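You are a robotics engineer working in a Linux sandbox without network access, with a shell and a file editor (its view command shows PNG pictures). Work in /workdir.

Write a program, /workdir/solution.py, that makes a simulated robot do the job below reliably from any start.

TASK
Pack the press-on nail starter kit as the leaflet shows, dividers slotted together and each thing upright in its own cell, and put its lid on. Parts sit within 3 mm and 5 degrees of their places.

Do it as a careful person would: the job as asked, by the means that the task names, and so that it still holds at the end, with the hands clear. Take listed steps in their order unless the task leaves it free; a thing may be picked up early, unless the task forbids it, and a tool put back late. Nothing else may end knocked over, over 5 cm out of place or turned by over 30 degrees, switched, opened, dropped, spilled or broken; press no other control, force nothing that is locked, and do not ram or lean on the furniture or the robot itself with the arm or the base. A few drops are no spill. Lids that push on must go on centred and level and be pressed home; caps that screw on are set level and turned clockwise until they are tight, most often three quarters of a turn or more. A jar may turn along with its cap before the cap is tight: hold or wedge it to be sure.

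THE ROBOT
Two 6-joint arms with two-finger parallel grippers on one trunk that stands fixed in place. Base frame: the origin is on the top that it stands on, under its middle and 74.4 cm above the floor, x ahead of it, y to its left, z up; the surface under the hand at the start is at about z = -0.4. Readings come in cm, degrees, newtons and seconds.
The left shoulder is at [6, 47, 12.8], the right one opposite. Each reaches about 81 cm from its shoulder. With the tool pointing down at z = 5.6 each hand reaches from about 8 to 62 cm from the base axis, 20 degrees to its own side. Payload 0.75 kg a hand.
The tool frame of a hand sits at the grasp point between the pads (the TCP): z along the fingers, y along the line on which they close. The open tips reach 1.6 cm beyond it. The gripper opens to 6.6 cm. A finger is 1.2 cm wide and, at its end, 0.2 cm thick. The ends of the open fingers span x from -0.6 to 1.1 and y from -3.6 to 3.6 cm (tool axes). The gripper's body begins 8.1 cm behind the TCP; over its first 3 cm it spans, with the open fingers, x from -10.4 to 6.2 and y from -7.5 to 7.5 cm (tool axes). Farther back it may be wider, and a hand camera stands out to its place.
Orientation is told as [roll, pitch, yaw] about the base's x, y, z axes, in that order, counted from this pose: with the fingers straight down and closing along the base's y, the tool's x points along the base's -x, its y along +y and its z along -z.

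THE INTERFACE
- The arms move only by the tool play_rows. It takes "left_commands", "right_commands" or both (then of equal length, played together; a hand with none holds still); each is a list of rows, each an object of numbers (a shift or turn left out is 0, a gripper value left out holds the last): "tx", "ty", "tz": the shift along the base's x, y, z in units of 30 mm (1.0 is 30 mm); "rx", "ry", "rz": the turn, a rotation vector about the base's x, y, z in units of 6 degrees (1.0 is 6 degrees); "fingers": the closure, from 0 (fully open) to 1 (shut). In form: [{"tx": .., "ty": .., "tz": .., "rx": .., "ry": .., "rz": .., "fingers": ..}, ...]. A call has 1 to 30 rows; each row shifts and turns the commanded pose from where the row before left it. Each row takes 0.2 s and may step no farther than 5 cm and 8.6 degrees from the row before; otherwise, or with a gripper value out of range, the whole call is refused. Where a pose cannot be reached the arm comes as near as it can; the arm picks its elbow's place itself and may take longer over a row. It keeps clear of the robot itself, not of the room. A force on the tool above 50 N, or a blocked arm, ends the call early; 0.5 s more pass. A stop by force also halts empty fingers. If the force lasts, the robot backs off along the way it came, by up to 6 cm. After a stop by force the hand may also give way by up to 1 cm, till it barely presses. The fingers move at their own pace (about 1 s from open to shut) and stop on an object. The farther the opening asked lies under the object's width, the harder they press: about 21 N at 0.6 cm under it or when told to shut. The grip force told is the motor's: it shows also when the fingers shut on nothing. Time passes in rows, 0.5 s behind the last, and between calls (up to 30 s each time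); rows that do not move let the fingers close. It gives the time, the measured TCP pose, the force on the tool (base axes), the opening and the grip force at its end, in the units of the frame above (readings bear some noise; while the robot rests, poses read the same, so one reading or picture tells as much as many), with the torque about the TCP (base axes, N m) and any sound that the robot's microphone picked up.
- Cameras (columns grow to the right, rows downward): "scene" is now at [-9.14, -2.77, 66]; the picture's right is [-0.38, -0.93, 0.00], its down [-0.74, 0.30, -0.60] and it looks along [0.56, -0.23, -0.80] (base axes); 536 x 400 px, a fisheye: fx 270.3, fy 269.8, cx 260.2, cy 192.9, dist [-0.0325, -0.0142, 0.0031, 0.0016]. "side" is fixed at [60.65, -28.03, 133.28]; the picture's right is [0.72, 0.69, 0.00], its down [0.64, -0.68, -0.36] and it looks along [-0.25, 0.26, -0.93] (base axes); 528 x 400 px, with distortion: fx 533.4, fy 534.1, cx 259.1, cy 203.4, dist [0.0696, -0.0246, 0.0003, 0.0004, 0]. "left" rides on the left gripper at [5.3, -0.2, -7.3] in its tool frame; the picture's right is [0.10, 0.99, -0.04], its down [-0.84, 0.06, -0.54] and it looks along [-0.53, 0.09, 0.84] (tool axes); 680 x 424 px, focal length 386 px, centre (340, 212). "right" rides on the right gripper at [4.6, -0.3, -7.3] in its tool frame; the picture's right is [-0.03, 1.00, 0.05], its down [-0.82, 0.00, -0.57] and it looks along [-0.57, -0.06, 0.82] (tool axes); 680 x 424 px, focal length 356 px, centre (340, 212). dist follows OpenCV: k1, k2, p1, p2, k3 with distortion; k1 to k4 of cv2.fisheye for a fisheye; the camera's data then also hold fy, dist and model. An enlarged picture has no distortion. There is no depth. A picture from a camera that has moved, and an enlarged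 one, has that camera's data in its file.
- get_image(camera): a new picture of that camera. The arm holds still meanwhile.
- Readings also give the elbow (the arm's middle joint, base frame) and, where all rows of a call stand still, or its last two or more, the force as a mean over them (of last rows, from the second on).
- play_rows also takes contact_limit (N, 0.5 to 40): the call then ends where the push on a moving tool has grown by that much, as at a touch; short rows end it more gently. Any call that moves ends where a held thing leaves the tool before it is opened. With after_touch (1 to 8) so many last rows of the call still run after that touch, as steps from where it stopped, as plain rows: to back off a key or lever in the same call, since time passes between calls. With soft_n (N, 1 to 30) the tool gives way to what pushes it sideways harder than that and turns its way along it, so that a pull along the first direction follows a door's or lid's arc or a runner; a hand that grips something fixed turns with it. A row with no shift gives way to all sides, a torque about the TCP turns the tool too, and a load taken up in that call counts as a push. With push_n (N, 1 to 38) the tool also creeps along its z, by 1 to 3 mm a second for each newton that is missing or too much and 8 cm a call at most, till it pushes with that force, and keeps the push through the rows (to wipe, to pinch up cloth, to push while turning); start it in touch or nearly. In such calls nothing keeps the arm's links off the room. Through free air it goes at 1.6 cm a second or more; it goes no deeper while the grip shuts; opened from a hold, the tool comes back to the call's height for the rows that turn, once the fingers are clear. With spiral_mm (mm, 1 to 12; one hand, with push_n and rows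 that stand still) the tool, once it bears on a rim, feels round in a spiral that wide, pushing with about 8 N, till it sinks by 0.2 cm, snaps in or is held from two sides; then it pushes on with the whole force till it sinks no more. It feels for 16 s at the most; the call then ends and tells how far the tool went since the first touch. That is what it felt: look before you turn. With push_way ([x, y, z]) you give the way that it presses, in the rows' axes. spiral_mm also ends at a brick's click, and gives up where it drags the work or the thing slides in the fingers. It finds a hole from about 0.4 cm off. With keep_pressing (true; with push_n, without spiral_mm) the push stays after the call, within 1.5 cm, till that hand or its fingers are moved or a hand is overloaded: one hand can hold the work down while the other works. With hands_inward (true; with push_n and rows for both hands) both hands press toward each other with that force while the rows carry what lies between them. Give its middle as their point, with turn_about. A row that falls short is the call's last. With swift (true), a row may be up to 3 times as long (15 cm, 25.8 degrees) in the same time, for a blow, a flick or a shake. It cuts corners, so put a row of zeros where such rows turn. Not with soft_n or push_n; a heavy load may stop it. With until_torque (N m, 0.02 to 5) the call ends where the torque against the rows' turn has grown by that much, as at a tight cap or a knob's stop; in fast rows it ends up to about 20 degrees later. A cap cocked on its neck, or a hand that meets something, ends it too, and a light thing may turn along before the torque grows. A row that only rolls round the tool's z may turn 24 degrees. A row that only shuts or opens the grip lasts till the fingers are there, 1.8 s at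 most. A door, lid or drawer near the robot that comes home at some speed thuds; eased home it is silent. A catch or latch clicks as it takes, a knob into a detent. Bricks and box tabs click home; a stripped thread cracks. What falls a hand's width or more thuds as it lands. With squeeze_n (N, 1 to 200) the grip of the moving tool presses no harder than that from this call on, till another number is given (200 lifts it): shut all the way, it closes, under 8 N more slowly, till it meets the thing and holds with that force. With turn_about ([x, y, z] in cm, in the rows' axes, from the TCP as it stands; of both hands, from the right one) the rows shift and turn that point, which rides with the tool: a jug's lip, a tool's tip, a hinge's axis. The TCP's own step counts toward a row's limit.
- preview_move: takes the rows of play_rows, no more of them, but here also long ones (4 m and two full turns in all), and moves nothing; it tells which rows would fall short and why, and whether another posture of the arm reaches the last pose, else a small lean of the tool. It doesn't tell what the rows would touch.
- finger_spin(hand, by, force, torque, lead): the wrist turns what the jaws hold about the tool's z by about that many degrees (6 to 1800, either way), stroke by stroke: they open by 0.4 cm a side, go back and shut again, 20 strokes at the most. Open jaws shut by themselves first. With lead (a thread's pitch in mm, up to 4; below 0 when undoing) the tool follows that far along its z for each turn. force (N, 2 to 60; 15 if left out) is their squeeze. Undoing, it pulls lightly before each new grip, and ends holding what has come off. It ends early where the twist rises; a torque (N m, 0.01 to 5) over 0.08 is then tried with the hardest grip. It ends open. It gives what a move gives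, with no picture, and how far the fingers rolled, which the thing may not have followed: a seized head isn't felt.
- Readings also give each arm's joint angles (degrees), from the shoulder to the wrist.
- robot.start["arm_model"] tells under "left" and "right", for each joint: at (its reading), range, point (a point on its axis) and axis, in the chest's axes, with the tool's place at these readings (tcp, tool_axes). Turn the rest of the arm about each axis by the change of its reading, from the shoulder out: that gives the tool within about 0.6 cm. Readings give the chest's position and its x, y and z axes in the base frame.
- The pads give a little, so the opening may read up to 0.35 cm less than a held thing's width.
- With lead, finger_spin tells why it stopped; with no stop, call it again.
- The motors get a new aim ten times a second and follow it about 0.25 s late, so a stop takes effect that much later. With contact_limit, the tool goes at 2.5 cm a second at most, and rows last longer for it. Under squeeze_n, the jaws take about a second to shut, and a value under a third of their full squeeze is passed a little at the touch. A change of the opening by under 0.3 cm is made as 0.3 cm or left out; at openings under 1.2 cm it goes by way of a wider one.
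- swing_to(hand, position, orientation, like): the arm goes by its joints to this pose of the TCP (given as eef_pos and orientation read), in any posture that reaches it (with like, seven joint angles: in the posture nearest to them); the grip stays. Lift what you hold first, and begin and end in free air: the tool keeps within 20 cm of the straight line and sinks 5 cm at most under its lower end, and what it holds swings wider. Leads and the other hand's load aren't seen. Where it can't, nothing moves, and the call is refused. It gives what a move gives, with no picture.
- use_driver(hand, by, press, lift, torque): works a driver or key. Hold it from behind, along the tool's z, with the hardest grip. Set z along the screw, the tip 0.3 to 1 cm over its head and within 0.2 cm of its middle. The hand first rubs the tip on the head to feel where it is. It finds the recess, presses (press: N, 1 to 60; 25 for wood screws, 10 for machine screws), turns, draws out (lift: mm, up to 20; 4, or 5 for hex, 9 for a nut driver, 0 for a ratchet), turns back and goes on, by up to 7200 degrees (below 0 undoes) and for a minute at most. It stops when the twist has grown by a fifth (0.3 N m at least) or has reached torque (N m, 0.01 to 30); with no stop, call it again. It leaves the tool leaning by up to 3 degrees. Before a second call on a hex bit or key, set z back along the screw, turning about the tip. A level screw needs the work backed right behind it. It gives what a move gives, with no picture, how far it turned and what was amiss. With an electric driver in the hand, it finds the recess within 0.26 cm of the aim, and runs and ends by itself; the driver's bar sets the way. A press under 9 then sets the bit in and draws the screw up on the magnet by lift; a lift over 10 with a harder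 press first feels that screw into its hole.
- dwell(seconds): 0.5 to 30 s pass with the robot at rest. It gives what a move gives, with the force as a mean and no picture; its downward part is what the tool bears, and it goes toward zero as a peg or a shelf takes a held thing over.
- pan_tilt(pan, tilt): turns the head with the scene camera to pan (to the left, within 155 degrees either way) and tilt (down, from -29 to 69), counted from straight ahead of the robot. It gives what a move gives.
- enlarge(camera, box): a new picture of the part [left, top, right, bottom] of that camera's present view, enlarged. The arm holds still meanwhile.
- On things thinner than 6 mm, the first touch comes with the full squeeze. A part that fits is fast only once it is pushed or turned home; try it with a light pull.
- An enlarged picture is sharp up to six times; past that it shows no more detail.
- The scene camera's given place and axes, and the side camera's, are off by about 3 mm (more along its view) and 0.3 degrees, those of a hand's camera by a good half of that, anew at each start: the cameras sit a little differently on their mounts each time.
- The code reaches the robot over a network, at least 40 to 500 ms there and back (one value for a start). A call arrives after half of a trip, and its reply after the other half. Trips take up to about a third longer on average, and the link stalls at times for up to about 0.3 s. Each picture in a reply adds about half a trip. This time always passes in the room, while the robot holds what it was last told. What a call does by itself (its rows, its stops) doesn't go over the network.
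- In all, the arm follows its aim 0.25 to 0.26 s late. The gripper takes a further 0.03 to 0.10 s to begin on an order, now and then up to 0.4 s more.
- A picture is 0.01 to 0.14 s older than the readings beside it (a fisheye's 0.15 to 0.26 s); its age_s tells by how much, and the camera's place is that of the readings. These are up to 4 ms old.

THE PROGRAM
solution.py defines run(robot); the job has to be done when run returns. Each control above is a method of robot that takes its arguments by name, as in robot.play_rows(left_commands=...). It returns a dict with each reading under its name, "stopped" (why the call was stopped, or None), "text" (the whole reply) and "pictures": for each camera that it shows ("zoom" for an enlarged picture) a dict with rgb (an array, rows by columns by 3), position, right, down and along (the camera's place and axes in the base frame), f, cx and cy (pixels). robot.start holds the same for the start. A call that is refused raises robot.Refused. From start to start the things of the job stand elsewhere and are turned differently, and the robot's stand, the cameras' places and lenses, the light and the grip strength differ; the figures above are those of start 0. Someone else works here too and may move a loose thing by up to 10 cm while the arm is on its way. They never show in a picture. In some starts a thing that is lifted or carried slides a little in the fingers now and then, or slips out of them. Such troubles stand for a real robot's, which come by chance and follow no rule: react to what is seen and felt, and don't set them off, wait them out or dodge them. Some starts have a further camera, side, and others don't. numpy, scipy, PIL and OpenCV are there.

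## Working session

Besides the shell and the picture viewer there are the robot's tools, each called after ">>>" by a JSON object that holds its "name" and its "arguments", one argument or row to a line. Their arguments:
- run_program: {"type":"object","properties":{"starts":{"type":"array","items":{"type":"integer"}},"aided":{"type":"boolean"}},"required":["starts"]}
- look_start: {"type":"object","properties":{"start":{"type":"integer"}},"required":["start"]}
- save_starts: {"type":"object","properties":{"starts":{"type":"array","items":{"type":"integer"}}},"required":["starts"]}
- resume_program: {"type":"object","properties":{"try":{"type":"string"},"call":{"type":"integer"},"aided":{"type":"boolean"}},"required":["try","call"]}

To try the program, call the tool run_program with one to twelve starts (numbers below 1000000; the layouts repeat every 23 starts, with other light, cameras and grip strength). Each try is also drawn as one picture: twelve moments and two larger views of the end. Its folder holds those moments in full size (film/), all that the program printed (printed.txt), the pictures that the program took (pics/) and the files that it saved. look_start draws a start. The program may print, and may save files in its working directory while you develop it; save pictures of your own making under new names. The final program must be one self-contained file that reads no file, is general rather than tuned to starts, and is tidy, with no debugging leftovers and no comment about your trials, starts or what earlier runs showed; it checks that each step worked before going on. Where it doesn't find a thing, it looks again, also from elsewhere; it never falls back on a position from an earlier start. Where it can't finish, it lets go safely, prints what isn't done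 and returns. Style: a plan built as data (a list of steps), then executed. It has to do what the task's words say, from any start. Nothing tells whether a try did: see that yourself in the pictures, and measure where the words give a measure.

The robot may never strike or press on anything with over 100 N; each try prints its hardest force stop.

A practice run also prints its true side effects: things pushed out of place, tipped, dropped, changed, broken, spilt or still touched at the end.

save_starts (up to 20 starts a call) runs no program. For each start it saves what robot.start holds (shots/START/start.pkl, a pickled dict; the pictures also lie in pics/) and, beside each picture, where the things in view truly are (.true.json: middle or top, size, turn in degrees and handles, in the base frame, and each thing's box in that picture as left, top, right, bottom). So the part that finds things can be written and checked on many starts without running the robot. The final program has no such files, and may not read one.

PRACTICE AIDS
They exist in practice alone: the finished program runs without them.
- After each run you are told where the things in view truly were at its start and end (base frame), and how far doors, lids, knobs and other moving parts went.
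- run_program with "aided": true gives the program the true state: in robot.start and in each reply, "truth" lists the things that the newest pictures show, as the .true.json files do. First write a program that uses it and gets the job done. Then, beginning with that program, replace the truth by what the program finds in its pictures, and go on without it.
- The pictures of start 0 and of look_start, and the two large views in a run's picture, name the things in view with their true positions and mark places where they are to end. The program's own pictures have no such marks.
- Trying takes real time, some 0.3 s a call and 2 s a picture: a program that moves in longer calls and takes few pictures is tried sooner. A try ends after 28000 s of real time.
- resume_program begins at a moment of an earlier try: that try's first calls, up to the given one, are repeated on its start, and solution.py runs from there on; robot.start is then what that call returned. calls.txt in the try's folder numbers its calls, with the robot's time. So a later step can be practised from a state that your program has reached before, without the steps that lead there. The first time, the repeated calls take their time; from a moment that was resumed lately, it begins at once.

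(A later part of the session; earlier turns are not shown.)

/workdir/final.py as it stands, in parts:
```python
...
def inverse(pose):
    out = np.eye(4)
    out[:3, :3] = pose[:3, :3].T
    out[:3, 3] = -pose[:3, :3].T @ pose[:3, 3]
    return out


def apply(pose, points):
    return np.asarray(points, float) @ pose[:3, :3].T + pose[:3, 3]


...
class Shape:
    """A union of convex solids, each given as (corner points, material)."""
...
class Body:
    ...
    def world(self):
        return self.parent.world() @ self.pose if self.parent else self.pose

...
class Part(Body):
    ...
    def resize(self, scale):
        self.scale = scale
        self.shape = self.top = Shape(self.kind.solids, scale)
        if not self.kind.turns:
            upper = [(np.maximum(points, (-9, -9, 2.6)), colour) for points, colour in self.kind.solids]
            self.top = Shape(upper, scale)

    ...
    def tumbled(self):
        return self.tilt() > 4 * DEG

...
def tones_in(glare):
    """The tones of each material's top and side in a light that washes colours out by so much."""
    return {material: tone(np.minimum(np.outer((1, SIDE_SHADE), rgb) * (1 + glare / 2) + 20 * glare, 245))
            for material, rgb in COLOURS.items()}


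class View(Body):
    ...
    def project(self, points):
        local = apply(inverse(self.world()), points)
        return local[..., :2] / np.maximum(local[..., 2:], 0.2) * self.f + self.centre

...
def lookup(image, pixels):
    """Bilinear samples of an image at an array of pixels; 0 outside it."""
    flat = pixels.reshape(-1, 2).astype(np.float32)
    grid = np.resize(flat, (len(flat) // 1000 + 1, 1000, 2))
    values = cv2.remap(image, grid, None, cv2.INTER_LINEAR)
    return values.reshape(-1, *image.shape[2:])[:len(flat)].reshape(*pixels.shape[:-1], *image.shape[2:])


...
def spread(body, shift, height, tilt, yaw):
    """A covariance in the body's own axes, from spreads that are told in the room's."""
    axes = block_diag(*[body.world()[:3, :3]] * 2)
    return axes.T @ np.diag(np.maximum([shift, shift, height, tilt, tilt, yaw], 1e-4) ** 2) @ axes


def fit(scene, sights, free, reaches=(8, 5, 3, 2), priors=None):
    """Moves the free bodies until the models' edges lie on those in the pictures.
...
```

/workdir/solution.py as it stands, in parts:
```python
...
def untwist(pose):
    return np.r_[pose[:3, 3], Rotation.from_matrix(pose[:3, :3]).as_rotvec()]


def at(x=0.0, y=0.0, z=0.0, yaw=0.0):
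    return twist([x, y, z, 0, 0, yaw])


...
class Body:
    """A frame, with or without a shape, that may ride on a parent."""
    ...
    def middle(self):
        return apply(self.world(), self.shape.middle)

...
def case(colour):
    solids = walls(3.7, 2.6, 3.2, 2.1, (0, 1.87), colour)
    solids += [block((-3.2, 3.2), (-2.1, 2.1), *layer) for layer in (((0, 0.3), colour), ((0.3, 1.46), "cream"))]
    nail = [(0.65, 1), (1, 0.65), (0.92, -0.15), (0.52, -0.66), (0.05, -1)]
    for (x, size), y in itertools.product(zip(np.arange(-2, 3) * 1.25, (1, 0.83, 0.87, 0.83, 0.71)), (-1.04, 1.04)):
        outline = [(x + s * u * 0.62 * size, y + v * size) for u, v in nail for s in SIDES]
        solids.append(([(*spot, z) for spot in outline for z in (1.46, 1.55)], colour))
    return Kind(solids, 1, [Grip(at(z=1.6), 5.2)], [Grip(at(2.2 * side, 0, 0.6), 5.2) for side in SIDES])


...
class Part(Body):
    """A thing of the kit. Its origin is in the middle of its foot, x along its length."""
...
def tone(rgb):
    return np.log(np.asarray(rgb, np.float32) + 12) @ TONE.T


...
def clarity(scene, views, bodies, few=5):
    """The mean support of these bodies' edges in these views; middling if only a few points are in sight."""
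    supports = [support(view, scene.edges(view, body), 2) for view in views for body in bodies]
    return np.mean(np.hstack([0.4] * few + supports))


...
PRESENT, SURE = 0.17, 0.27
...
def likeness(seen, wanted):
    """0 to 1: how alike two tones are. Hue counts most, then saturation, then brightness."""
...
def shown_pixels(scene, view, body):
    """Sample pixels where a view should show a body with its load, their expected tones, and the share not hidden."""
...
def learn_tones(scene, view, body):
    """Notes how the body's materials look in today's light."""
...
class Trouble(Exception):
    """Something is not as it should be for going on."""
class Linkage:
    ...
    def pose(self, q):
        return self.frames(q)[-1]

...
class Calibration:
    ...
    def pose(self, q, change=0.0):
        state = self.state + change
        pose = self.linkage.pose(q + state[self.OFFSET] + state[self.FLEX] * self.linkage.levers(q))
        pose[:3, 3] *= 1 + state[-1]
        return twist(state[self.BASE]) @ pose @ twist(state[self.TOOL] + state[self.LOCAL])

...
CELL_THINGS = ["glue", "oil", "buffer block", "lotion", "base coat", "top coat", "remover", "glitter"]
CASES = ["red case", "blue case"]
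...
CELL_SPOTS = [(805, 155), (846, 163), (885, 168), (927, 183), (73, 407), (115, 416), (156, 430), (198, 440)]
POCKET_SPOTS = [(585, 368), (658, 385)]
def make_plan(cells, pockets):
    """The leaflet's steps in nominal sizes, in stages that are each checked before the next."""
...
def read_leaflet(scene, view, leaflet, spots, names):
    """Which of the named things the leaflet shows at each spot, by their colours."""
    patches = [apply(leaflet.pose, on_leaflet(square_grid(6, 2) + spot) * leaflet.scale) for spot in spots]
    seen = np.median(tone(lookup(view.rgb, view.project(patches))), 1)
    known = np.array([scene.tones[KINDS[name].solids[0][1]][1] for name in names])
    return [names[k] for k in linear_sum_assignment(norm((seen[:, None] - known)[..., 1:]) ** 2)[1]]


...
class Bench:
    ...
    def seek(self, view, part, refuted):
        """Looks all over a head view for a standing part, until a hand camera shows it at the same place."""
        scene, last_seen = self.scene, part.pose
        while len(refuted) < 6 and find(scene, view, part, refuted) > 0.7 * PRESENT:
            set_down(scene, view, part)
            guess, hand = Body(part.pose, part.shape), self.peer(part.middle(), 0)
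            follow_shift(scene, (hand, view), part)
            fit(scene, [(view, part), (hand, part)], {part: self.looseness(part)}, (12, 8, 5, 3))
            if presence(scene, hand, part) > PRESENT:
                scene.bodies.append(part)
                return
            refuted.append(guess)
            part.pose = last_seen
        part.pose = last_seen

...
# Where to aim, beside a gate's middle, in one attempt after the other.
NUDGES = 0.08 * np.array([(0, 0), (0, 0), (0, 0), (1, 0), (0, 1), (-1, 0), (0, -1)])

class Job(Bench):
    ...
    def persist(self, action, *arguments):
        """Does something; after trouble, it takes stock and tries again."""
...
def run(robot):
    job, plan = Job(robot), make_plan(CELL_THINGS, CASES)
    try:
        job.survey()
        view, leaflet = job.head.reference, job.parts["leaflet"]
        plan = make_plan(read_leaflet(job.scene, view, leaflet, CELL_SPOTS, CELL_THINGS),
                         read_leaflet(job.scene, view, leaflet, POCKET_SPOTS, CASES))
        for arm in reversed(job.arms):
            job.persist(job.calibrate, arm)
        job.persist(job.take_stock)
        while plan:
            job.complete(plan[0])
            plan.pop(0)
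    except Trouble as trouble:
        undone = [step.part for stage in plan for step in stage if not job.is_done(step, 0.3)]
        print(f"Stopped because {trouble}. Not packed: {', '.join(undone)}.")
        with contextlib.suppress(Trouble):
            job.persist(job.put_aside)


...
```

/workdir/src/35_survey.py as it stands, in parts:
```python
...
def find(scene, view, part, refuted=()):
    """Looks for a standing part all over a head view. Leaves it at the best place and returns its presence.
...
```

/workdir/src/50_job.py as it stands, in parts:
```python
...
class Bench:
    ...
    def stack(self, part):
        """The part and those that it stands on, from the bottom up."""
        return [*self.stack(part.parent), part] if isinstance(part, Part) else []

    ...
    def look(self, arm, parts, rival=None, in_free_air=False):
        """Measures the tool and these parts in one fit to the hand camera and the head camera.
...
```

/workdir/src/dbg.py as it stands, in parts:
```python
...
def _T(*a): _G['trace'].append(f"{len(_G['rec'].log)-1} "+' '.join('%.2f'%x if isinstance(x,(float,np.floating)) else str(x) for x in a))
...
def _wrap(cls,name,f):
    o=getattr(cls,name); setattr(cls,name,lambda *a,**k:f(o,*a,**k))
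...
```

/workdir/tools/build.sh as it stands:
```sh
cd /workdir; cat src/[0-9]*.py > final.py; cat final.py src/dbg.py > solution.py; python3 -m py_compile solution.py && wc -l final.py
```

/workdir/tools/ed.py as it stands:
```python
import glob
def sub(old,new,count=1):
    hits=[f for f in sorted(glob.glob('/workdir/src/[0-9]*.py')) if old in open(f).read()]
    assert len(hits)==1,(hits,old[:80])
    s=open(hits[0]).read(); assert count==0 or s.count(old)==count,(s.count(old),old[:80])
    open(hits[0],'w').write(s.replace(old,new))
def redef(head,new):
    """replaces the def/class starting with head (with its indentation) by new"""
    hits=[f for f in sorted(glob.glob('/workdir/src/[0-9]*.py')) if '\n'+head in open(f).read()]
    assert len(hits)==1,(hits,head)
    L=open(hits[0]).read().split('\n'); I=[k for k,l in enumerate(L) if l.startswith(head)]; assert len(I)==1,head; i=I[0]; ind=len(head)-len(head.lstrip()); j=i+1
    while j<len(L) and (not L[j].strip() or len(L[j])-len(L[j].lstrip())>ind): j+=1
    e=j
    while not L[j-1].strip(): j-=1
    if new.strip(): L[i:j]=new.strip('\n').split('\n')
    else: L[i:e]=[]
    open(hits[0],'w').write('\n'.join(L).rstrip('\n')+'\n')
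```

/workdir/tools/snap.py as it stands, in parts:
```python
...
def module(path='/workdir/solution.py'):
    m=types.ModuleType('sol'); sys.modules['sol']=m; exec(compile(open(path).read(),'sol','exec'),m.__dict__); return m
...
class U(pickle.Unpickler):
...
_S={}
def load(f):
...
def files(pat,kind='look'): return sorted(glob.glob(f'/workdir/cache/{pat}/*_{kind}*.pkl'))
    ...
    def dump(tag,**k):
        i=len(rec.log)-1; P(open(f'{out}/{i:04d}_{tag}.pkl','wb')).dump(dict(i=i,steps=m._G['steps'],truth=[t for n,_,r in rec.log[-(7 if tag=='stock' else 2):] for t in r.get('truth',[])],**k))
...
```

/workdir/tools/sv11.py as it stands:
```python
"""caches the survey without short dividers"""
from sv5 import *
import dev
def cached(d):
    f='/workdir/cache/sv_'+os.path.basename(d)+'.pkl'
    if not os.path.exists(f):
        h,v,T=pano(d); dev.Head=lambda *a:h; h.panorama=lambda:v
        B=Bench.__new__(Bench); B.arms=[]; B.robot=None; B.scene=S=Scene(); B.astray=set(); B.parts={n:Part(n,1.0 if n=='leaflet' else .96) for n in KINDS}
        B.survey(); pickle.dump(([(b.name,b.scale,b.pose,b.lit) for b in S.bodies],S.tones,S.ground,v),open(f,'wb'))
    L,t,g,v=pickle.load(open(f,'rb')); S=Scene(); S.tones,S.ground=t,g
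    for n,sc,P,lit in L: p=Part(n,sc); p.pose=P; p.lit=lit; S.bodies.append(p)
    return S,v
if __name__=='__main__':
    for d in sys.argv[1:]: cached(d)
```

View /workdir/pics/m.png

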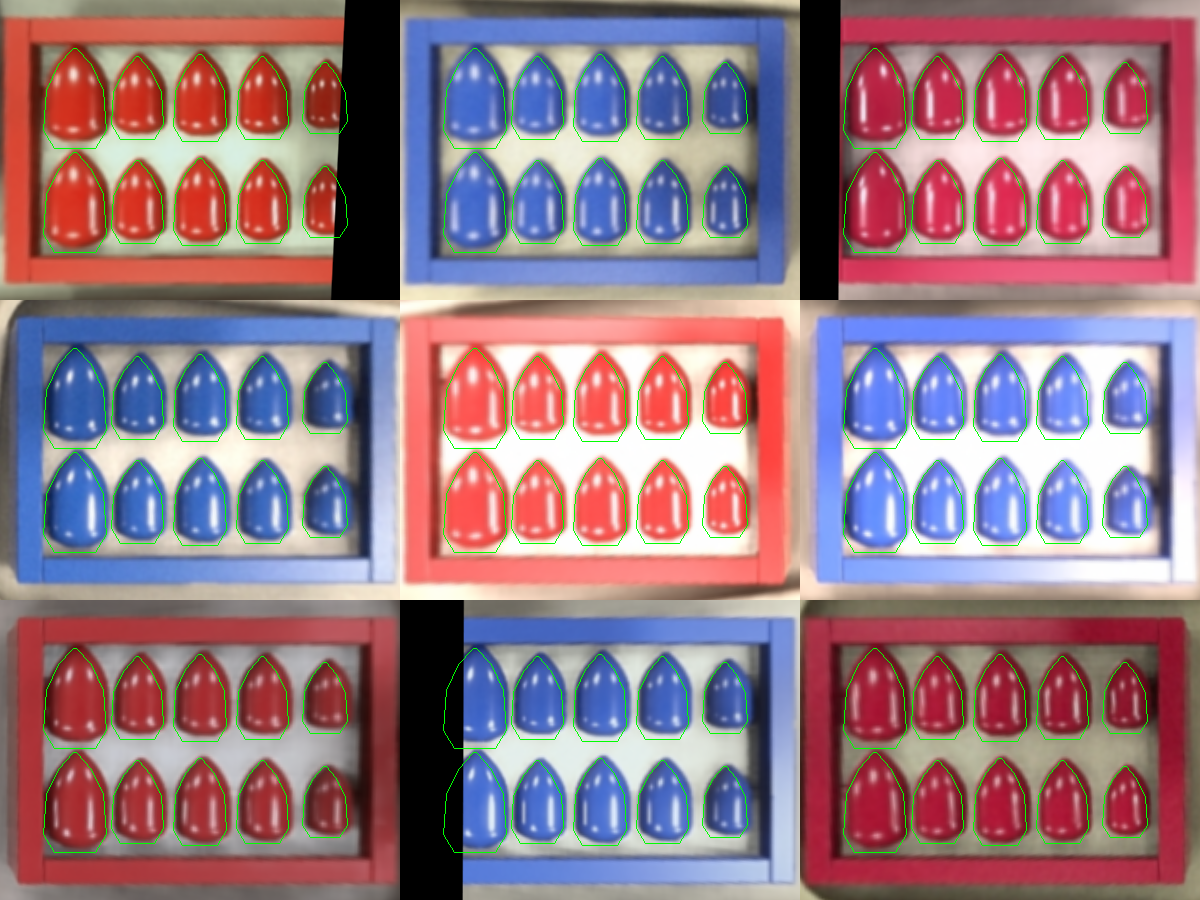

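```bash
cd /workdir && cat > /tmp/t.py <<'E'
import sys; sys.path.insert(0,'/workdir/tools')
from snap import *
import cv2
m=module(); M={}
Z=(1.4,1.5,1.6,1.7)
for f in files('0[12][0129]*','look_free1_*case'):
    d=load(f); S=d['job'].scene; v=d['hand']; p=d['parts'][-1]
    try: d['job'].look(d['arm'],d['parts'],*d['a'],**d['k'])
    except m.Trouble: continue
    if p.tumbled(): continue
    p.shape=p.top=m.Shape(p.kind.solids[:6],p.scale)
    m.fit(S,[(v,p)],{p:m.spread(p,.3,.3,.02,.05)},(12,10,8,5,3,2,2,2))
    side=m.apply(m.inverse(p.world()),v.world()[:3,3])[0]>0
    for z in Z:
        g=np.stack(np.meshgrid(np.arange(-4,4,.02),np.arange(-3,3,.02),[z]),-1)[:,:,0]; px=v.project(m.apply(p.world(),g*p.scale))
        im=m.lookup(v.rgb,px).min(2); ok=m.lookup(v.clear,px)>.99
        inner=(abs(g[...,0])<3)&(abs(g[...,1])<2)&ok
        hi=cv2.dilate(im,np.ones((61,61))); lo=cv2.erode(np.where(ok,im,255).astype('f4'),np.ones((31,31)))
        M.setdefault((z,side),[]).append((np.clip((hi-im)/(hi-lo+1e-3),0,1)*ok,ok))
A={k:sum(a for a,b in L)/np.maximum(sum(b*1. for a,b in L),1) for k,L in M.items()}
print({k:len(v) for k,v in M.items() if k[0]==1.5})
for z in Z: print(z,np.abs(A[z,True]-A[z,False])[60:240,70:330].mean())
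for z in (1.5,1.6):
  a=(A[z,True]+A[z,False])/2
  for y0 in (-1.1,.95):
    print(z,y0,'rows')
    for dy in (-.7,-.5,-.25,0,.25,.5,.65):
        r=a[int((y0+dy+3)/.02)]>.5; print('  ',round(y0+dy,2),(np.flatnonzero(np.diff(r*1))*.02-3.99).round(2)[1:-1])
  for x in (-2.47,-1.24,0,1.24,2.47): print(x,(np.flatnonzero(np.diff((a[:,int((x+4)/.02)]>.5)*1))*.02-2.99).round(2))
  break
cv2.imwrite('/workdir/pics/m.png',cv2.resize((255*(1-a)).astype('u1'),None,fx=2,fy=2))
E
python3 /tmp/t.py
```

```text
{(1.5, False): 14, (1.5, True): 6}
1.4 0.12691375910108896
1.5 0.07573985528004519
1.6 0.12798716193910706
1.7 0.1863323177369467
1.5 -1.1 rows
   -1.8 [-3.11 -2.91 -2.07 -1.43 -0.97 -0.21  0.31  1.07  1.53  2.47  2.63  3.15]
   -1.6 [-2.61 -2.53 -1.95 -1.57 -0.83 -0.37  0.45  0.93  1.67  2.29  2.87  3.15]
   -1.35 [-1.85 -1.69 -1.37 -1.27 -0.71 -0.47 -0.13 -0.03  0.57  0.81  1.13  1.23  1.79  2.15  2.43  2.49  2.67  2.69]
   -1.1 [-1.81 -1.75 -0.67 -0.51  0.61  0.77  1.83  2.09]
   -0.85 [-1.81 -1.75 -0.67 -0.51  0.61  0.77  1.83  2.09]
   -0.6 [-1.81 -1.75 -1.03 -0.97 -0.67 -0.51  0.23  0.29  0.61  0.77  1.45  1.55  1.83  2.11]
   -0.45 [-1.83 -1.67 -0.75 -0.45  0.55  0.83  1.77  2.31  2.85  2.95]
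1.5 0.95 rows
   0.25 [-3.15 -2.79 -2.13 -1.35 -1.05 -0.15  0.25  1.15  1.45  3.13  3.71  3.75]
   0.45 [-3.13 -2.97 -2.61 -2.51 -1.99 -1.53 -0.87 -0.31  0.41  0.97  1.63  2.33  2.79  3.13  3.69  3.79]
   0.7 [-1.87 -1.69 -1.35 -1.29 -0.73 -0.45  0.55  0.83  1.15  1.21  1.77  2.17  2.43  2.49]
   0.95 [-1.81 -1.75 -0.67 -0.51  0.61  0.77  1.83  2.09  3.69  3.79]
   1.2 [-2.19 -2.13 -1.79 -1.77 -1.03 -0.97 -0.67 -0.51  0.25  0.31  0.61  0.77  1.47  1.53  1.83  2.09  2.69  2.73]
   1.45 [-2.21 -2.13 -1.81 -1.75 -1.05 -0.95 -0.67 -0.51  0.23  0.31  0.61  0.77  1.45  1.55  1.83  2.11  2.67  2.77  3.05]
   1.6 [-2.21 -2.13 -1.83 -1.71 -1.37 -1.31 -0.71 -0.49 -0.11 -0.09  0.25  0.31  0.59  0.81  1.13  1.19  1.79  2.19  2.95]
-2.47 [-2.83 -2.69 -0.17 -0.05  2.67  2.89]
-1.24 [-2.83 -2.69 -2.07 -1.99 -0.33  0.17  1.81  2.07  2.69  2.89]
0 [-2.81 -2.69 -0.29  0.13  1.85  2.07  2.69  2.85]
1.24 [-2.81 -2.69 -2.07 -1.97 -0.33  0.17  1.81  2.07  2.69  2.85]
2.47 [-2.81 -2.69 -2.09 -1.79 -1.37 -1.27 -0.43  0.33  0.69  0.79  1.47  1.49  1.69  2.07  2.69  2.81]
```

```bash
cd /workdir/tools && cat > /tmp/e.py <<'E'
from ed import *
sub("nail = [(0.65, 1), (1, 0.65), (0.92, -0.15), (0.52, -0.66), (0.05, -1)]","nail = [(0.57, 1), (1, 0.72), (0.98, -0.12), (0.62, -0.66), (0.08, -1)]")
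sub("(1, 0.83, 0.87, 0.83, 0.71)), (-1.04, 1.04)):","(0.98, 0.82, 0.86, 0.82, 0.7)), (-1.14, 0.99)):")
sub("s * u * 0.62 * size","s * u * 0.65 * size")
sub("for z in (1.46, 1.55)]","for z in (1.46, 1.52)]")
sub("NUDGES = 0.08 * np.array([(0, 0), (0, 0), (0, 0), (1, 0), (0, 1), (-1, 0), (0, -1)])","NUDGES = 0.1 * np.array([(0, 0), (0, 0), (0, 1), (0, -1), (1, 0), (-1, 0)])")
E
PYTHONPATH=. python3 /tmp/e.py && cd .. && cp solution.py /tmp/old.py && sh tools/build.sh && cat > /tmp/t.py <<'E'
import sys; sys.path.insert(0,'/workdir/tools')
from snap import *
for path in ('/tmp/old.py','/workdir/solution.py'):
  m=module(path); R=[]; import snap; snap._S.clear()
  for f in files('02[12]*','look_held3_*case'):
    d=load(f); S=d['job'].scene; v=d['hand']; p=d['parts'][-1]
    try:
        for _ in range(2): d['job'].look(d['arm'],d['parts'],*d['a'],**d['k'])
    except m.Trouble: continue
    R.append(np.r_[m.untwist(d['arm'].grasp.pose@p.pose)*[10,10,10,57,57,57],m.clarity(S,[v],[p])])
  R=np.array(R); print(len(R),R.mean(0),R.std(0))
E
python3 /tmp/t.py
```

```text
2104 final.py
62 [-1.06 -0.45  2.21  1.23  2.78  0.69  0.53] [1.11 0.20 1.67 0.68 2.62 0.72 0.03]
62 [-0.16 -0.01  0.72  0.42  1.72  0.18  0.68] [0.95 0.14 1.47 0.57 2.01 0.15 0.02]
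```

```bash
cd /workdir && cat > /tmp/t.py <<'E'
import sys; sys.path.insert(0,'/workdir/tools')
from snap import *
m=module()
for pat in sys.argv[1:]:
  R=[]
  for f in files('02[012]*','look_held*_'+pat)[:60]:
    d=load(f); S=d['job'].scene; v=d['hand']; p=d['parts'][-1]
    if p is not d['arm'].held: continue
    try:
        for _ in range(2): d['job'].look(d['arm'],d['parts'],*d['a'],**d['k'])
    except m.Trouble: continue
    R.append(np.r_[m.untwist(p.pose@d['arm'].grasp.pose)*[10,10,10,57,57,57],m.clarity(S,[v],[p])])
  R=np.array(R); print(pat,len(R),np.median(R,0),np.median(abs(R-np.median(R,0)),0)*1.48,flush=True)
E
(python3 /tmp/t.py longdiv shortdiv uppertier lid > /tmp/a.txt 2>&1 & python3 /tmp/t.py buffer glue oil lotion basecoat topcoat remover glitter > /tmp/b.txt 2>&1; wait); cat /tmp/a.txt /tmp/b.txt
```

```text
longdiv 24 [ 0.40 -0.03 -1.26  0.03  0.29 -0.11  0.62] [0.82 0.08 0.73 0.17 0.19 0.03 0.10]
shortdiv 60 [-0.22 -0.00 -0.67 -0.02  0.07 -0.04  0.62] [1.02 0.06 1.32 0.14 0.63 0.12 0.14]
uppertier 21 [-0.42 -0.08 -0.68 -0.10 -0.16  0.06  0.76] [0.58 0.09 0.39 0.06 0.17 0.12 0.03]
lid 17 [ 1.19 -0.05 -1.36 -0.15 -0.06 -0.05  0.74] [0.12 0.07 0.62 0.12 0.37 0.13 0.03]
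buffer 30 [-0.65 -0.00 -1.00 -0.06  0.48 -0.08  0.73] [2.16 0.04 1.12 0.11 0.67 0.14 0.09]
glue 20 [ 0.52 -0.06 -0.92  0.11 -0.71  0.00  0.48] [0.49 0.06 1.19 0.06 0.34 0.00 0.09]
oil 20 [ 0.01 -0.06 -1.48 -0.03 -0.95  0.01  0.43] [1.21 0.03 1.70 0.15 0.23 0.03 0.10]
lotion 20 [ 0.22 -0.01 -0.70  0.09  0.34 -0.04  0.42] [2.58 0.03 2.51 0.14 0.90 0.08 0.07]
basecoat 20 [ 0.99 -0.03 -1.48  0.04 -0.22  0.00  0.59] [0.51 0.07 0.77 0.17 0.55 0.00 0.09]
topcoat 20 [ 0.37  0.04 -2.29  0.13 -0.54  0.00  0.54] [1.17 0.05 0.61 0.24 0.42 0.02 0.09]
remover 20 [ 0.97 -0.07 -1.58  0.14 -0.96 -0.03  0.49] [1.48 0.03 0.77 0.23 0.23 0.04 0.16]
glitter 20 [ 1.22 -0.03 -1.95  0.11 -0.43  0.05  0.48] [1.02 0.02 1.02 0.03 0.18 0.05 0.12]
```

```bash
cd /workdir/tools && cat > /tmp/e.py <<'E'
from ed import *
sub("""            if presence(scene, hand, part) > PRESENT:
                scene.bodies.append(part)
""","""            if presence(scene, hand, part) > PRESENT:
                scene.bodies.append(part)
                learn_tones(scene, view, part)
""")
sub("""        view, leaflet = job.head.reference, job.parts["leaflet"]
        plan = make_plan(read_leaflet(job.scene, view, leaflet, CELL_SPOTS, CELL_THINGS),
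                         read_leaflet(job.scene, view, leaflet, POCKET_SPOTS, CASES))
        for arm in reversed(job.arms):
            job.persist(job.calibrate, arm)
        job.persist(job.take_stock)
""","""        for arm in reversed(job.arms):
            job.persist(job.calibrate, arm)
        job.persist(job.take_stock)
        view, leaflet = job.head.reference, job.parts["leaflet"]
        plan = make_plan(read_leaflet(job.scene, view, leaflet, CELL_SPOTS, CELL_THINGS),
                         read_leaflet(job.scene, view, leaflet, POCKET_SPOTS, CASES))
""")
E
PYTHONPATH=. python3 /tmp/e.py && cd .. && cat >> src/dbg.py <<'E'
def _sk(o,job,view,part,*a):
    global presence
    p0=presence
    def pr(scene,v,b):
        r=p0(scene,v,b)
        if v is not view:
            px,tn,sh=shown_pixels(scene,v,b)
            _T('SEEK',b.name[:3],b.middle().round(1).tolist(),'head %.0f hand %.0f clarity %.0f col %.0f share %.0f lit %.1f'%(100*p0(scene,view,b),100*r,100*clarity(scene,[v],[b]),100*likeness(tone(lookup(v.rgb,px)),tn).mean() if len(px) else -1,100*sh,b.lit))
        return r
    presence=pr
    try: return o(job,view,part,*a)
    finally: presence=p0
_wrap(Bench,'seek',_sk)
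E
sh tools/build.sh && cat >> solution.py <<'E'
def _stop(o,job,stage):
    # negative samples: look for a fourth divider
    p=Part('short divider 3',job.parts['box'].scale); p.pose=job.parts['long divider'].pose
    job.seek(job.last_in_order,p,[Body(at(-50),p.shape)]*3)
    raise Trouble('test ends')
_wrap(Job,'complete',_stop)
E
```

```text
2105 final.py
```

>>> {"name": "run_program", "arguments": {
  "starts": [100,101,93,106,96],
  "aided": true
}}

```text
start 100: the program ran to its end; ended at 147 s after 66 calls; force stops 0; side effects: none; picture: runs/023_start100/film.png
truly, at the start (base frame, cm): starter kit box middle [35.7, -9.5, 2.5], turned -107.0 degrees; long divider middle [21.5, 15.4, 1.4], turned 93.0 degrees; short divider middle [25.8, 10.0, 1.4], turned 67.0 degrees; upper tier middle [42.4, -37.0, 1.4], turned -70.0 degrees; short divider middle [30.2, 23.2, 1.4], turned -87.0 degrees; short divider middle [30.9, 11.6, 1.4], turned 93.0 degrees; bow lid middle [28.7, -37.5, 1.8], turned 96.0 degrees; mini glue bottle middle [43.8, 9.3, 2.6], turned -87.0 degrees; mini oil bottle middle [36.4, 21.3, 2.6], turned -87.0 degrees; mini buffer block middle [33.9, 15.9, 2.6], turned -41.0 degrees; mini lotion bottle middle [42.6, 27.9, 2.6], turned -87.0 degrees; base coat bottle middle [37.6, 11.3, 2.6], turned -63.0 degrees; top coat bottle middle [36.0, 27.5, 2.6], turned -87.0 degrees; mini remover bottle middle [56.0, 18.7, 2.0], turned -137.0 degrees; glitter vial middle [42.0, 20.8, 2.6], turned -138.0 degrees; nail case middle [20.5, -3.2, 0.9], turned -92.0 degrees
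truly, at the end (base frame, cm): starter kit box middle [35.7, -9.5, 2.5], turned -107.0 degrees; long divider middle [21.5, 15.4, 1.4], turned 93.0 degrees; short divider middle [25.8, 10.0, 1.4], turned 67.0 degrees; upper tier middle [42.4, -37.0, 1.4], turned -70.0 degrees; short divider middle [30.2, 23.2, 1.4], turned -87.0 degrees; short divider middle [30.9, 11.6, 1.4], turned 93.0 degrees; bow lid middle [28.7, -37.5, 1.8], turned 96.0 degrees; mini glue bottle middle [43.8, 9.3, 2.6], turned -87.0 degrees; mini oil bottle middle [36.4, 21.3, 2.6], turned -87.0 degrees; mini buffer block middle [33.9, 15.9, 2.6], turned -41.0 degrees; mini lotion bottle middle [42.6, 27.9, 2.6], turned -87.0 degrees; base coat bottle middle [37.6, 11.3, 2.6], turned -63.0 degrees; top coat bottle middle [36.0, 27.5, 2.6], turned -87.0 degrees; mini remover bottle middle [56.0, 18.7, 2.0], turned -137.0 degrees; glitter vial middle [42.0, 20.8, 2.6], turned -138.0 degrees; nail case middle [20.5, -3.2, 0.9], turned -92.0 degrees
Stopped because test ends. Not packed: long divider, short divider 1, short divider 2, short divider 3, glue, oil, buffer block, lotion, base coat, top coat, remover, glitter, upper tier, red case, blue case, lid.
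wall 251 cpu 73

start 101: the program ran to its end; ended at 147 s after 64 calls; force stops 0; side effects: none; picture: runs/023_start101/film.png
truly, at the start (base frame, cm): starter kit box middle [29.6, -2.6, 2.4], turned -106.0 degrees; long divider middle [21.3, 25.4, 1.4], turned 77.0 degrees; short divider middle [24.7, 20.3, 1.4], turned 77.0 degrees; upper tier middle [26.3, -27.3, 1.4], turned -95.0 degrees; short divider middle [31.5, 30.4, 1.4], turned -103.0 degrees; short divider middle [29.0, 19.3, 1.4], turned 77.0 degrees; bow lid middle [13.7, -24.9, 1.7], turned 84.0 degrees; mini glue bottle middle [40.4, 13.8, 2.5], turned -103.0 degrees; mini oil bottle middle [35.3, 26.4, 2.5], turned -94.0 degrees; mini buffer block middle [34.3, 14.1, 2.5], turned 95.0 degrees; mini lotion bottle middle [44.4, 31.4, 2.5], turned -103.0 degrees; base coat bottle middle [37.5, 20.2, 2.5], turned 107.0 degrees; top coat bottle middle [38.1, 32.8, 2.5], turned -103.0 degrees; mini remover bottle middle [43.1, 25.5, 2.5], turned -103.0 degrees; glitter vial middle [49.8, 21.2, 1.9], turned -106.0 degrees; nail case middle [13.7, 6.5, 0.8], turned -102.0 degrees
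truly, at the end (base frame, cm): starter kit box middle [29.6, -2.6, 2.4], turned -106.0 degrees; long divider middle [21.3, 25.4, 1.4], turned 77.0 degrees; short divider middle [24.7, 20.3, 1.4], turned 77.0 degrees; upper tier middle [26.3, -27.3, 1.4], turned -95.0 degrees; short divider middle [31.5, 30.4, 1.4], turned -103.0 degrees; short divider middle [29.0, 19.3, 1.4], turned 77.0 degrees; bow lid middle [13.7, -24.9, 1.7], turned 84.0 degrees; mini glue bottle middle [40.4, 13.8, 2.5], turned -103.0 degrees; mini oil bottle middle [35.3, 26.4, 2.5], turned -94.0 degrees; mini buffer block middle [34.3, 14.1, 2.5], turned 95.0 degrees; mini lotion bottle middle [44.4, 31.4, 2.5], turned -103.0 degrees; base coat bottle middle [37.5, 20.2, 2.5], turned 107.0 degrees; top coat bottle middle [38.1, 32.8, 2.5], turned -103.0 degrees; mini remover bottle middle [43.1, 25.5, 2.5], turned -103.0 degrees; glitter vial middle [49.8, 21.2, 1.9], turned -106.0 degrees; nail case middle [13.7, 6.5, 0.8], turned -102.0 degrees
Stopped because test ends. Not packed: long divider, short divider 1, short divider 2, short divider 3, glue, oil, buffer block, lotion, base coat, top coat, remover, glitter, upper tier, red case, blue case, lid.
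wall 252 cpu 70

start 93: the program ran to its end; ended at 176 s after 68 calls; force stops 0; side effects: none; picture: runs/023_start93/film.png
truly, at the start (base frame, cm): starter kit box middle [31.8, -2.4, 3.0], turned -100.0 degrees; long divider middle [24.6, 22.5, 2.0], turned 84.0 degrees; short divider middle [27.9, 20.9, 2.0], turned -79.0 degrees; upper tier middle [31.3, -29.6, 1.9], turned 75.0 degrees; short divider middle [35.6, 28.4, 2.0], turned -105.0 degrees; short divider middle [31.5, 17.0, 2.0], turned 73.0 degrees; bow lid middle [18.8, -25.2, 2.3], turned 87.0 degrees; mini glue bottle middle [44.2, 11.0, 3.1], turned -105.0 degrees; mini oil bottle middle [61.5, 14.8, 2.5], turned -120.0 degrees; mini buffer block middle [46.8, 17.7, 3.1], turned 68.0 degrees; mini lotion bottle middle [48.9, 29.0, 3.1], turned -105.0 degrees; base coat bottle middle [37.6, 14.6, 3.1], turned -117.0 degrees; top coat bottle middle [42.5, 30.7, 3.1], turned -105.0 degrees; mini remover bottle middle [47.3, 23.0, 3.1], turned -105.0 degrees; glitter vial middle [37.8, 19.9, 3.1], turned 155.0 degrees; nail case middle [20.0, 6.3, 1.4], turned 74.0 degrees
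truly, at the end (base frame, cm): starter kit box middle [31.8, -2.4, 3.0], turned -100.0 degrees; long divider middle [24.6, 22.5, 2.0], turned 84.0 degrees; short divider middle [27.9, 20.9, 2.0], turned -79.0 degrees; upper tier middle [31.3, -29.6, 1.9], turned 75.0 degrees; short divider middle [35.6, 28.4, 2.0], turned -105.0 degrees; short divider middle [31.5, 17.0, 2.0], turned 73.0 degrees; bow lid middle [18.8, -25.2, 2.3], turned 87.0 degrees; mini glue bottle middle [44.2, 11.0, 3.1], turned -105.0 degrees; mini oil bottle middle [61.5, 14.8, 2.5], turned -120.0 degrees; mini buffer block middle [46.8, 17.7, 3.1], turned 68.0 degrees; mini lotion bottle middle [48.9, 29.0, 3.1], turned -105.0 degrees; base coat bottle middle [37.6, 14.6, 3.1], turned -117.0 degrees; top coat bottle middle [42.5, 30.7, 3.1], turned -105.0 degrees; mini remover bottle middle [47.3, 23.0, 3.1], turned -105.0 degrees; glitter vial middle [37.8, 19.9, 3.1], turned 155.0 degrees; nail case middle [20.0, 6.3, 1.4], turned 74.0 degrees
Stopped because test ends. Not packed: long divider, short divider 1, short divider 2, short divider 3, glue, oil, buffer block, lotion, base coat, top coat, remover, glitter, upper tier, red case, blue case, lid.
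wall 272 cpu 93

start 106: the program ran to its end; ended at 157 s after 70 calls; force stops 0; side effects: none; picture: runs/023_start106/film.png
truly, at the start (base frame, cm): starter kit box middle [31.1, -1.2, 2.3], turned -108.0 degrees; long divider middle [19.7, 23.1, 1.3], turned 89.0 degrees; short divider middle [23.2, 19.4, 1.3], turned 87.0 degrees; upper tier middle [37.1, -24.1, 1.3], turned 84.0 degrees; short divider middle [29.0, 30.2, 1.3], turned -91.0 degrees; short divider middle [28.3, 19.2, 1.3], turned -129.0 degrees; bow lid middle [24.1, -25.0, 1.7], turned 89.0 degrees; mini glue bottle middle [41.3, 15.3, 2.4], turned -91.0 degrees; mini oil bottle middle [35.0, 27.8, 2.4], turned -91.0 degrees; mini buffer block middle [35.6, 17.1, 2.4], turned 89.0 degrees; mini lotion bottle middle [56.4, 25.1, 1.8], turned -97.0 degrees; base coat bottle middle [42.2, 22.2, 2.4], turned 117.0 degrees; top coat bottle middle [35.2, 34.0, 2.4], turned -91.0 degrees; mini remover bottle middle [40.3, 26.5, 2.4], turned 78.0 degrees; glitter vial middle [35.6, 22.1, 2.4], turned 105.0 degrees; nail case middle [17.2, -4.8, 0.6], turned -88.0 degrees
truly, at the end (base frame, cm): starter kit box middle [31.1, -1.2, 2.3], turned -108.0 degrees; long divider middle [19.7, 23.1, 1.3], turned 89.0 degrees; short divider middle [23.2, 19.4, 1.3], turned 87.0 degrees; upper tier middle [37.1, -24.1, 1.3], turned 84.0 degrees; short divider middle [29.0, 30.2, 1.3], turned -91.0 degrees; short divider middle [28.3, 19.2, 1.3], turned -129.0 degrees; bow lid middle [24.1, -25.0, 1.7], turned 89.0 degrees; mini glue bottle middle [41.3, 15.3, 2.4], turned -91.0 degrees; mini oil bottle middle [35.0, 27.8, 2.4], turned -91.0 degrees; mini buffer block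 middle [35.6, 17.1, 2.4], turned 89.0 degrees; mini lotion bottle middle [56.4, 25.1, 1.8], turned -97.0 degrees; base coat bottle middle [42.2, 22.2, 2.4], turned 117.0 degrees; top coat bottle middle [35.2, 34.0, 2.4], turned -91.0 degrees; mini remover bottle middle [40.3, 26.5, 2.4], turned 78.0 degrees; glitter vial middle [33.7, 24.4, 2.4], turned 105.0 degrees; nail case middle [17.2, -4.8, 0.6], turned -88.0 degrees
Stopped because test ends. Not packed: long divider, short divider 1, short divider 2, short divider 3, glue, oil, buffer block, lotion, base coat, top coat, remover, glitter, upper tier, red case, blue case, lid.
wall 270 cpu 76

start 96: the program ran to its end; ended at 147 s after 68 calls; force stops 0; side effects: none; picture: runs/023_start96/film.png
truly, at the start (base frame, cm): starter kit box middle [38.6, -7.6, 2.2], turned -89.0 degrees; long divider middle [25.4, 18.0, 1.2], turned 96.0 degrees; short divider middle [31.1, 12.6, 1.2], turned 104.0 degrees; upper tier middle [49.2, -32.9, 1.2], turned 106.0 degrees; short divider middle [33.0, 24.2, 1.2], turned -84.0 degrees; short divider middle [34.1, 12.9, 1.2], turned 96.0 degrees; bow lid middle [36.3, -38.7, 1.5], turned 92.0 degrees; mini glue bottle middle [46.7, 11.3, 2.3], turned -84.0 degrees; mini oil bottle middle [38.3, 9.7, 2.3], turned -176.0 degrees; mini buffer block middle [38.2, 19.2, 2.3], turned 51.0 degrees; mini lotion bottle middle [44.9, 29.3, 2.3], turned -84.0 degrees; base coat bottle middle [58.0, 20.2, 1.7], turned -176.0 degrees; top coat bottle middle [38.5, 28.6, 2.3], turned -84.0 degrees; mini remover bottle middle [45.5, 23.3, 2.3], turned -84.0 degrees; glitter vial middle [47.1, 17.2, 2.3], turned 93.0 degrees; nail case middle [24.5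, -13.4, 0.6], turned 74.0 degrees
truly, at the end (base frame, cm): starter kit box middle [38.6, -7.6, 2.2], turned -89.0 degrees; long divider middle [25.4, 18.0, 1.2], turned 96.0 degrees; short divider middle [31.1, 12.6, 1.2], turned 104.0 degrees; upper tier middle [49.2, -32.9, 1.2], turned 106.0 degrees; short divider middle [33.0, 24.2, 1.2], turned -84.0 degrees; short divider middle [34.1, 12.9, 1.2], turned 96.0 degrees; bow lid middle [36.3, -38.7, 1.5], turned 92.0 degrees; mini glue bottle middle [46.7, 11.3, 2.3], turned -84.0 degrees; mini oil bottle middle [38.3, 9.7, 2.3], turned -176.0 degrees; mini buffer block middle [38.2, 19.2, 2.3], turned 51.0 degrees; mini lotion bottle middle [44.9, 29.3, 2.3], turned -84.0 degrees; base coat bottle middle [58.0, 20.2, 1.7], turned -176.0 degrees; top coat bottle middle [38.5, 28.6, 2.3], turned -84.0 degrees; mini remover bottle middle [45.5, 23.3, 2.3], turned -84.0 degrees; glitter vial middle [47.1, 17.2, 2.3], turned 93.0 degrees; nail case middle [24.5, -13.4, 0.6], turned 74.0 degrees
Stopped because test ends. Not packed: long divider, short divider 1, short divider 2, short divider 3, glue, oil, buffer block, lotion, base coat, top coat, remover, glitter, upper tier, red case, blue case, lid.
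wall 259 cpu 74
```

```bash
cd /workdir && for s in 100 101 93 106 96; do echo == $s; grep -E "SEEK|HUNT|TROUBLE" runs/023_start$s/trace.txt | grep -v "test ends" | cut -c1-130; done
```

```text
== 100
55 SEEK sho [30.4, 23.2, 1.6] head 53 hand 51 clarity 79 col 63 share 100 lit 0.0
57 SEEK sho [31.1, 11.4, 1.6] head 47 hand 58 clarity 76 col 71 share 100 lit 0.0
59 SEEK sho [26.1, 10.0, 1.6] head 64 hand 61 clarity 79 col 82 share 100 lit 0.0
61 SEEK sho [24.8, 5.0, 1.0] head 12 hand 3 clarity 23 col 14 share 98 lit -0.3
63 SEEK sho [18.8, 21.3, 1.0] head 10 hand 18 clarity 67 col 47 share 100 lit -0.3
== 101
55 SEEK sho [28.6, 18.7, 1.6] head 42 hand 42 clarity 72 col 37 share 100 lit -0.3
57 SEEK sho [24.4, 19.6, 1.6] head 43 hand 40 clarity 69 col 35 share 100 lit -0.3
59 SEEK sho [31.1, 29.6, 1.5] head 49 hand 51 clarity 71 col 60 share 100 lit 0.0
61 SEEK sho [14.9, 10.7, 1.5] head 16 hand 51 clarity 67 col 66 share 100 lit 0.2
== 93
55 SEEK sho [31.3, 16.8, 1.6] head 68 hand 69 clarity 76 col 89 share 100 lit -0.3
57 SEEK sho [35.6, 28.2, 1.7] head 51 hand 49 clarity 64 col 62 share 100 lit -0.3
59 SEEK sho [27.8, 20.8, 1.6] head 55 hand 52 clarity 71 col 73 share 100 lit -0.7
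61 SEEK sho [16.7, 7.7, 1.1] head 24 hand 11 clarity 55 col 41 share 100 lit 0.2
63 SEEK sho [20.8, 20.2, 1.0] head 15 hand 13 clarity 54 col 30 share 100 lit -0.3
65 SEEK sho [23.7, 12.4, 1.0] head 12 hand 2 clarity 21 col 6 share 100 lit -0.3
== 106
55 SEEK glu [41.1, 15.2, 2.7] head 19 hand 24 clarity 65 col 16 share 100 lit 0.0
57 SEEK sho [28.9, 30.0, 1.6] head 61 hand 62 clarity 77 col 87 share 100 lit 0.0
59 SEEK sho [28.2, 19.1, 1.6] head 59 hand 67 clarity 76 col 85 share 100 lit 0.0
61 SEEK sho [23.1, 19.3, 1.6] head 52 hand 44 clarity 73 col 87 share 100 lit 0.0
63 SEEK sho [19.5, 10.7, 1.7] head 13 hand 6 clarity 26 col 45 share 100 lit 0.2
65 SEEK sho [20.9, 12.2, 1.2] head 6 hand 4 clarity 22 col 14 share 100 lit 0.2
67 SEEK sho [31.7, 13.0, 1.0] head 0 hand 8 clarity 51 col 14 share 100 lit 0.0
== 96
55 SEEK sho [32.8, 23.7, 1.6] head 33 hand 68 clarity 76 col 86 share 100 lit 0.0
57 SEEK sho [30.9, 12.1, 1.6] head 69 hand 59 clarity 80 col 79 share 100 lit 0.0
59 SEEK sho [33.9, 12.5, 1.6] head 71 hand 49 clarity 80 col 80 share 100 lit 0.0
61 SEEK sho [25.3, 28.8, 1.5] head 24 hand 9 clarity 10 col 61 share 100 lit 0.2
63 SEEK sho [27.3, 5.8, 1.0] head 3 hand 2 clarity 20 col 8 share 100 lit 0.0
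65 SEEK sho [28.2, 0.6, 1.0] head 7 hand 2 clarity 8 col 47 share 100 lit 0.2
```

```bash
cd /workdir && cat > /tmp/t.py <<'E'
import sys; sys.path.insert(0,'/workdir/tools')
from sv11 import *
R={}
for f in sorted(glob.glob('cache/sv_*.pkl')):
    d='runs/'+f[9:-4]; S,v=cached(d)
    if 'glue' not in [b.name for b in S.bodies]:
        p=Part('glue',S.bodies[1].scale); find(S,v,p); S.bodies.append(p)
    S.tones=tones_in(0)
    for b in S.bodies[1:]:
        px,tn,_=shown_pixels(S,v,b); R.setdefault(b.name,[]).append((d[14:],lookup(v.rgb,px),tn))
pickle.dump(R,open('/tmp/cols.pkl','wb'))
for n,L in R.items():
    lk=np.array([likeness(tone(c),t).mean() for _,c,t in L]); med=np.array([np.median(c,0) for _,c,t in L]); k=lk.argsort()[:3]
    print(n,'mean %.2f'%lk.mean(),np.median(med,0).astype(int),[(L[i][0],round(lk[i],2),*med[i].astype(int)) for i in k],np.median([np.median(tone(c)-t,0) for _,c,t in L],0))
E
python3 /tmp/t.py
```

```text
box mean 0.59 [ 176  119  126] [('23', 0.27, 217, 144, 135), ('97', 0.34, 202, 147, 140), ('37', 0.35, 172, 127, 117)] [ 0.06  0.03  0.03]
lid mean 0.68 [ 234  195  209] [('15', 0.29, 234, 234, 234), ('101', 0.32, 234, 234, 229), ('97', 0.36, 246, 236, 250)] [ 0.02 -0.02 -0.01]
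upper tier mean 0.66 [ 166  154  149] [('100', 0.43, 175, 155, 144), ('15', 0.47, 205, 198, 190), ('11', 0.52, 175, 165, 165)] [ 0.02 -0.01  0.00]
red case mean 0.45 [ 198   88   87] [('11', 0.26, 214, 122, 142), ('24', 0.27, 198, 83, 65), ('20', 0.29, 216, 83, 114)] [ 0.03 -0.10 -0.05]
blue case mean 0.51 [  94  119  189] [('101', 0.27, 141, 182, 232), ('100', 0.34, 115, 135, 181), ('18', 0.4, 94, 111, 162)] [ 0.05  0.08  0.09]
long divider mean 0.68 [ 78  51  63] [('100', 0.22, 87, 55, 59), ('24', 0.4, 63, 42, 45), ('37', 0.45, 81, 55, 61)] [-0.05 -0.03  0.01]
buffer block mean 0.58 [ 170   87   48] [('101', 0.21, 220, 147, 108), ('96', 0.22, 186, 100, 85), ('11', 0.32, 180, 94, 79)] [ 0.05 -0.03 -0.09]
glue mean 0.34 [ 154   65   66] [('106', 0.09, 162, 66, 44), ('27', 0.1, 143, 63, 92), ('101', 0.11, 199, 114, 138)] [ 0.11 -0.14 -0.05]
oil mean 0.50 [ 180  151   67] [('101', 0.1, 228, 215, 141), ('122', 0.31, 190, 170, 100), ('107', 0.32, 189, 152, 91)] [ 0.09 -0.01 -0.19]
lotion mean 0.44 [  74  122   79] [('101', 0.17, 121, 179, 137), ('14', 0.23, 66, 121, 59), ('20', 0.28, 71, 122, 62)] [ 0.16  0.10 -0.02]
base coat mean 0.42 [ 58  56  55] [('101', 0.06, 82, 88, 94), ('103', 0.18, 68, 57, 43), ('34', 0.19, 60, 48, 38)] [ 0.22 -0.01 -0.02]
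top coat mean 0.53 [  66   89  142] [('101', 0.32, 101, 140, 208), ('100', 0.35, 58, 67, 96), ('23', 0.39, 80, 95, 174)] [ 0.10  0.07  0.08]
remover mean 0.47 [  63  129  130] [('101', 0.26, 110, 199, 205), ('100', 0.29, 67, 114, 103), ('13', 0.3, 90, 141, 123)] [ 0.11  0.12  0.08]
glitter mean 0.55 [ 110   72  127] [('101', 0.26, 147, 108, 183), ('105', 0.37, 138, 98, 173), ('102', 0.38, 111, 59, 111)] [ 0.13 -0.06  0.05]
```

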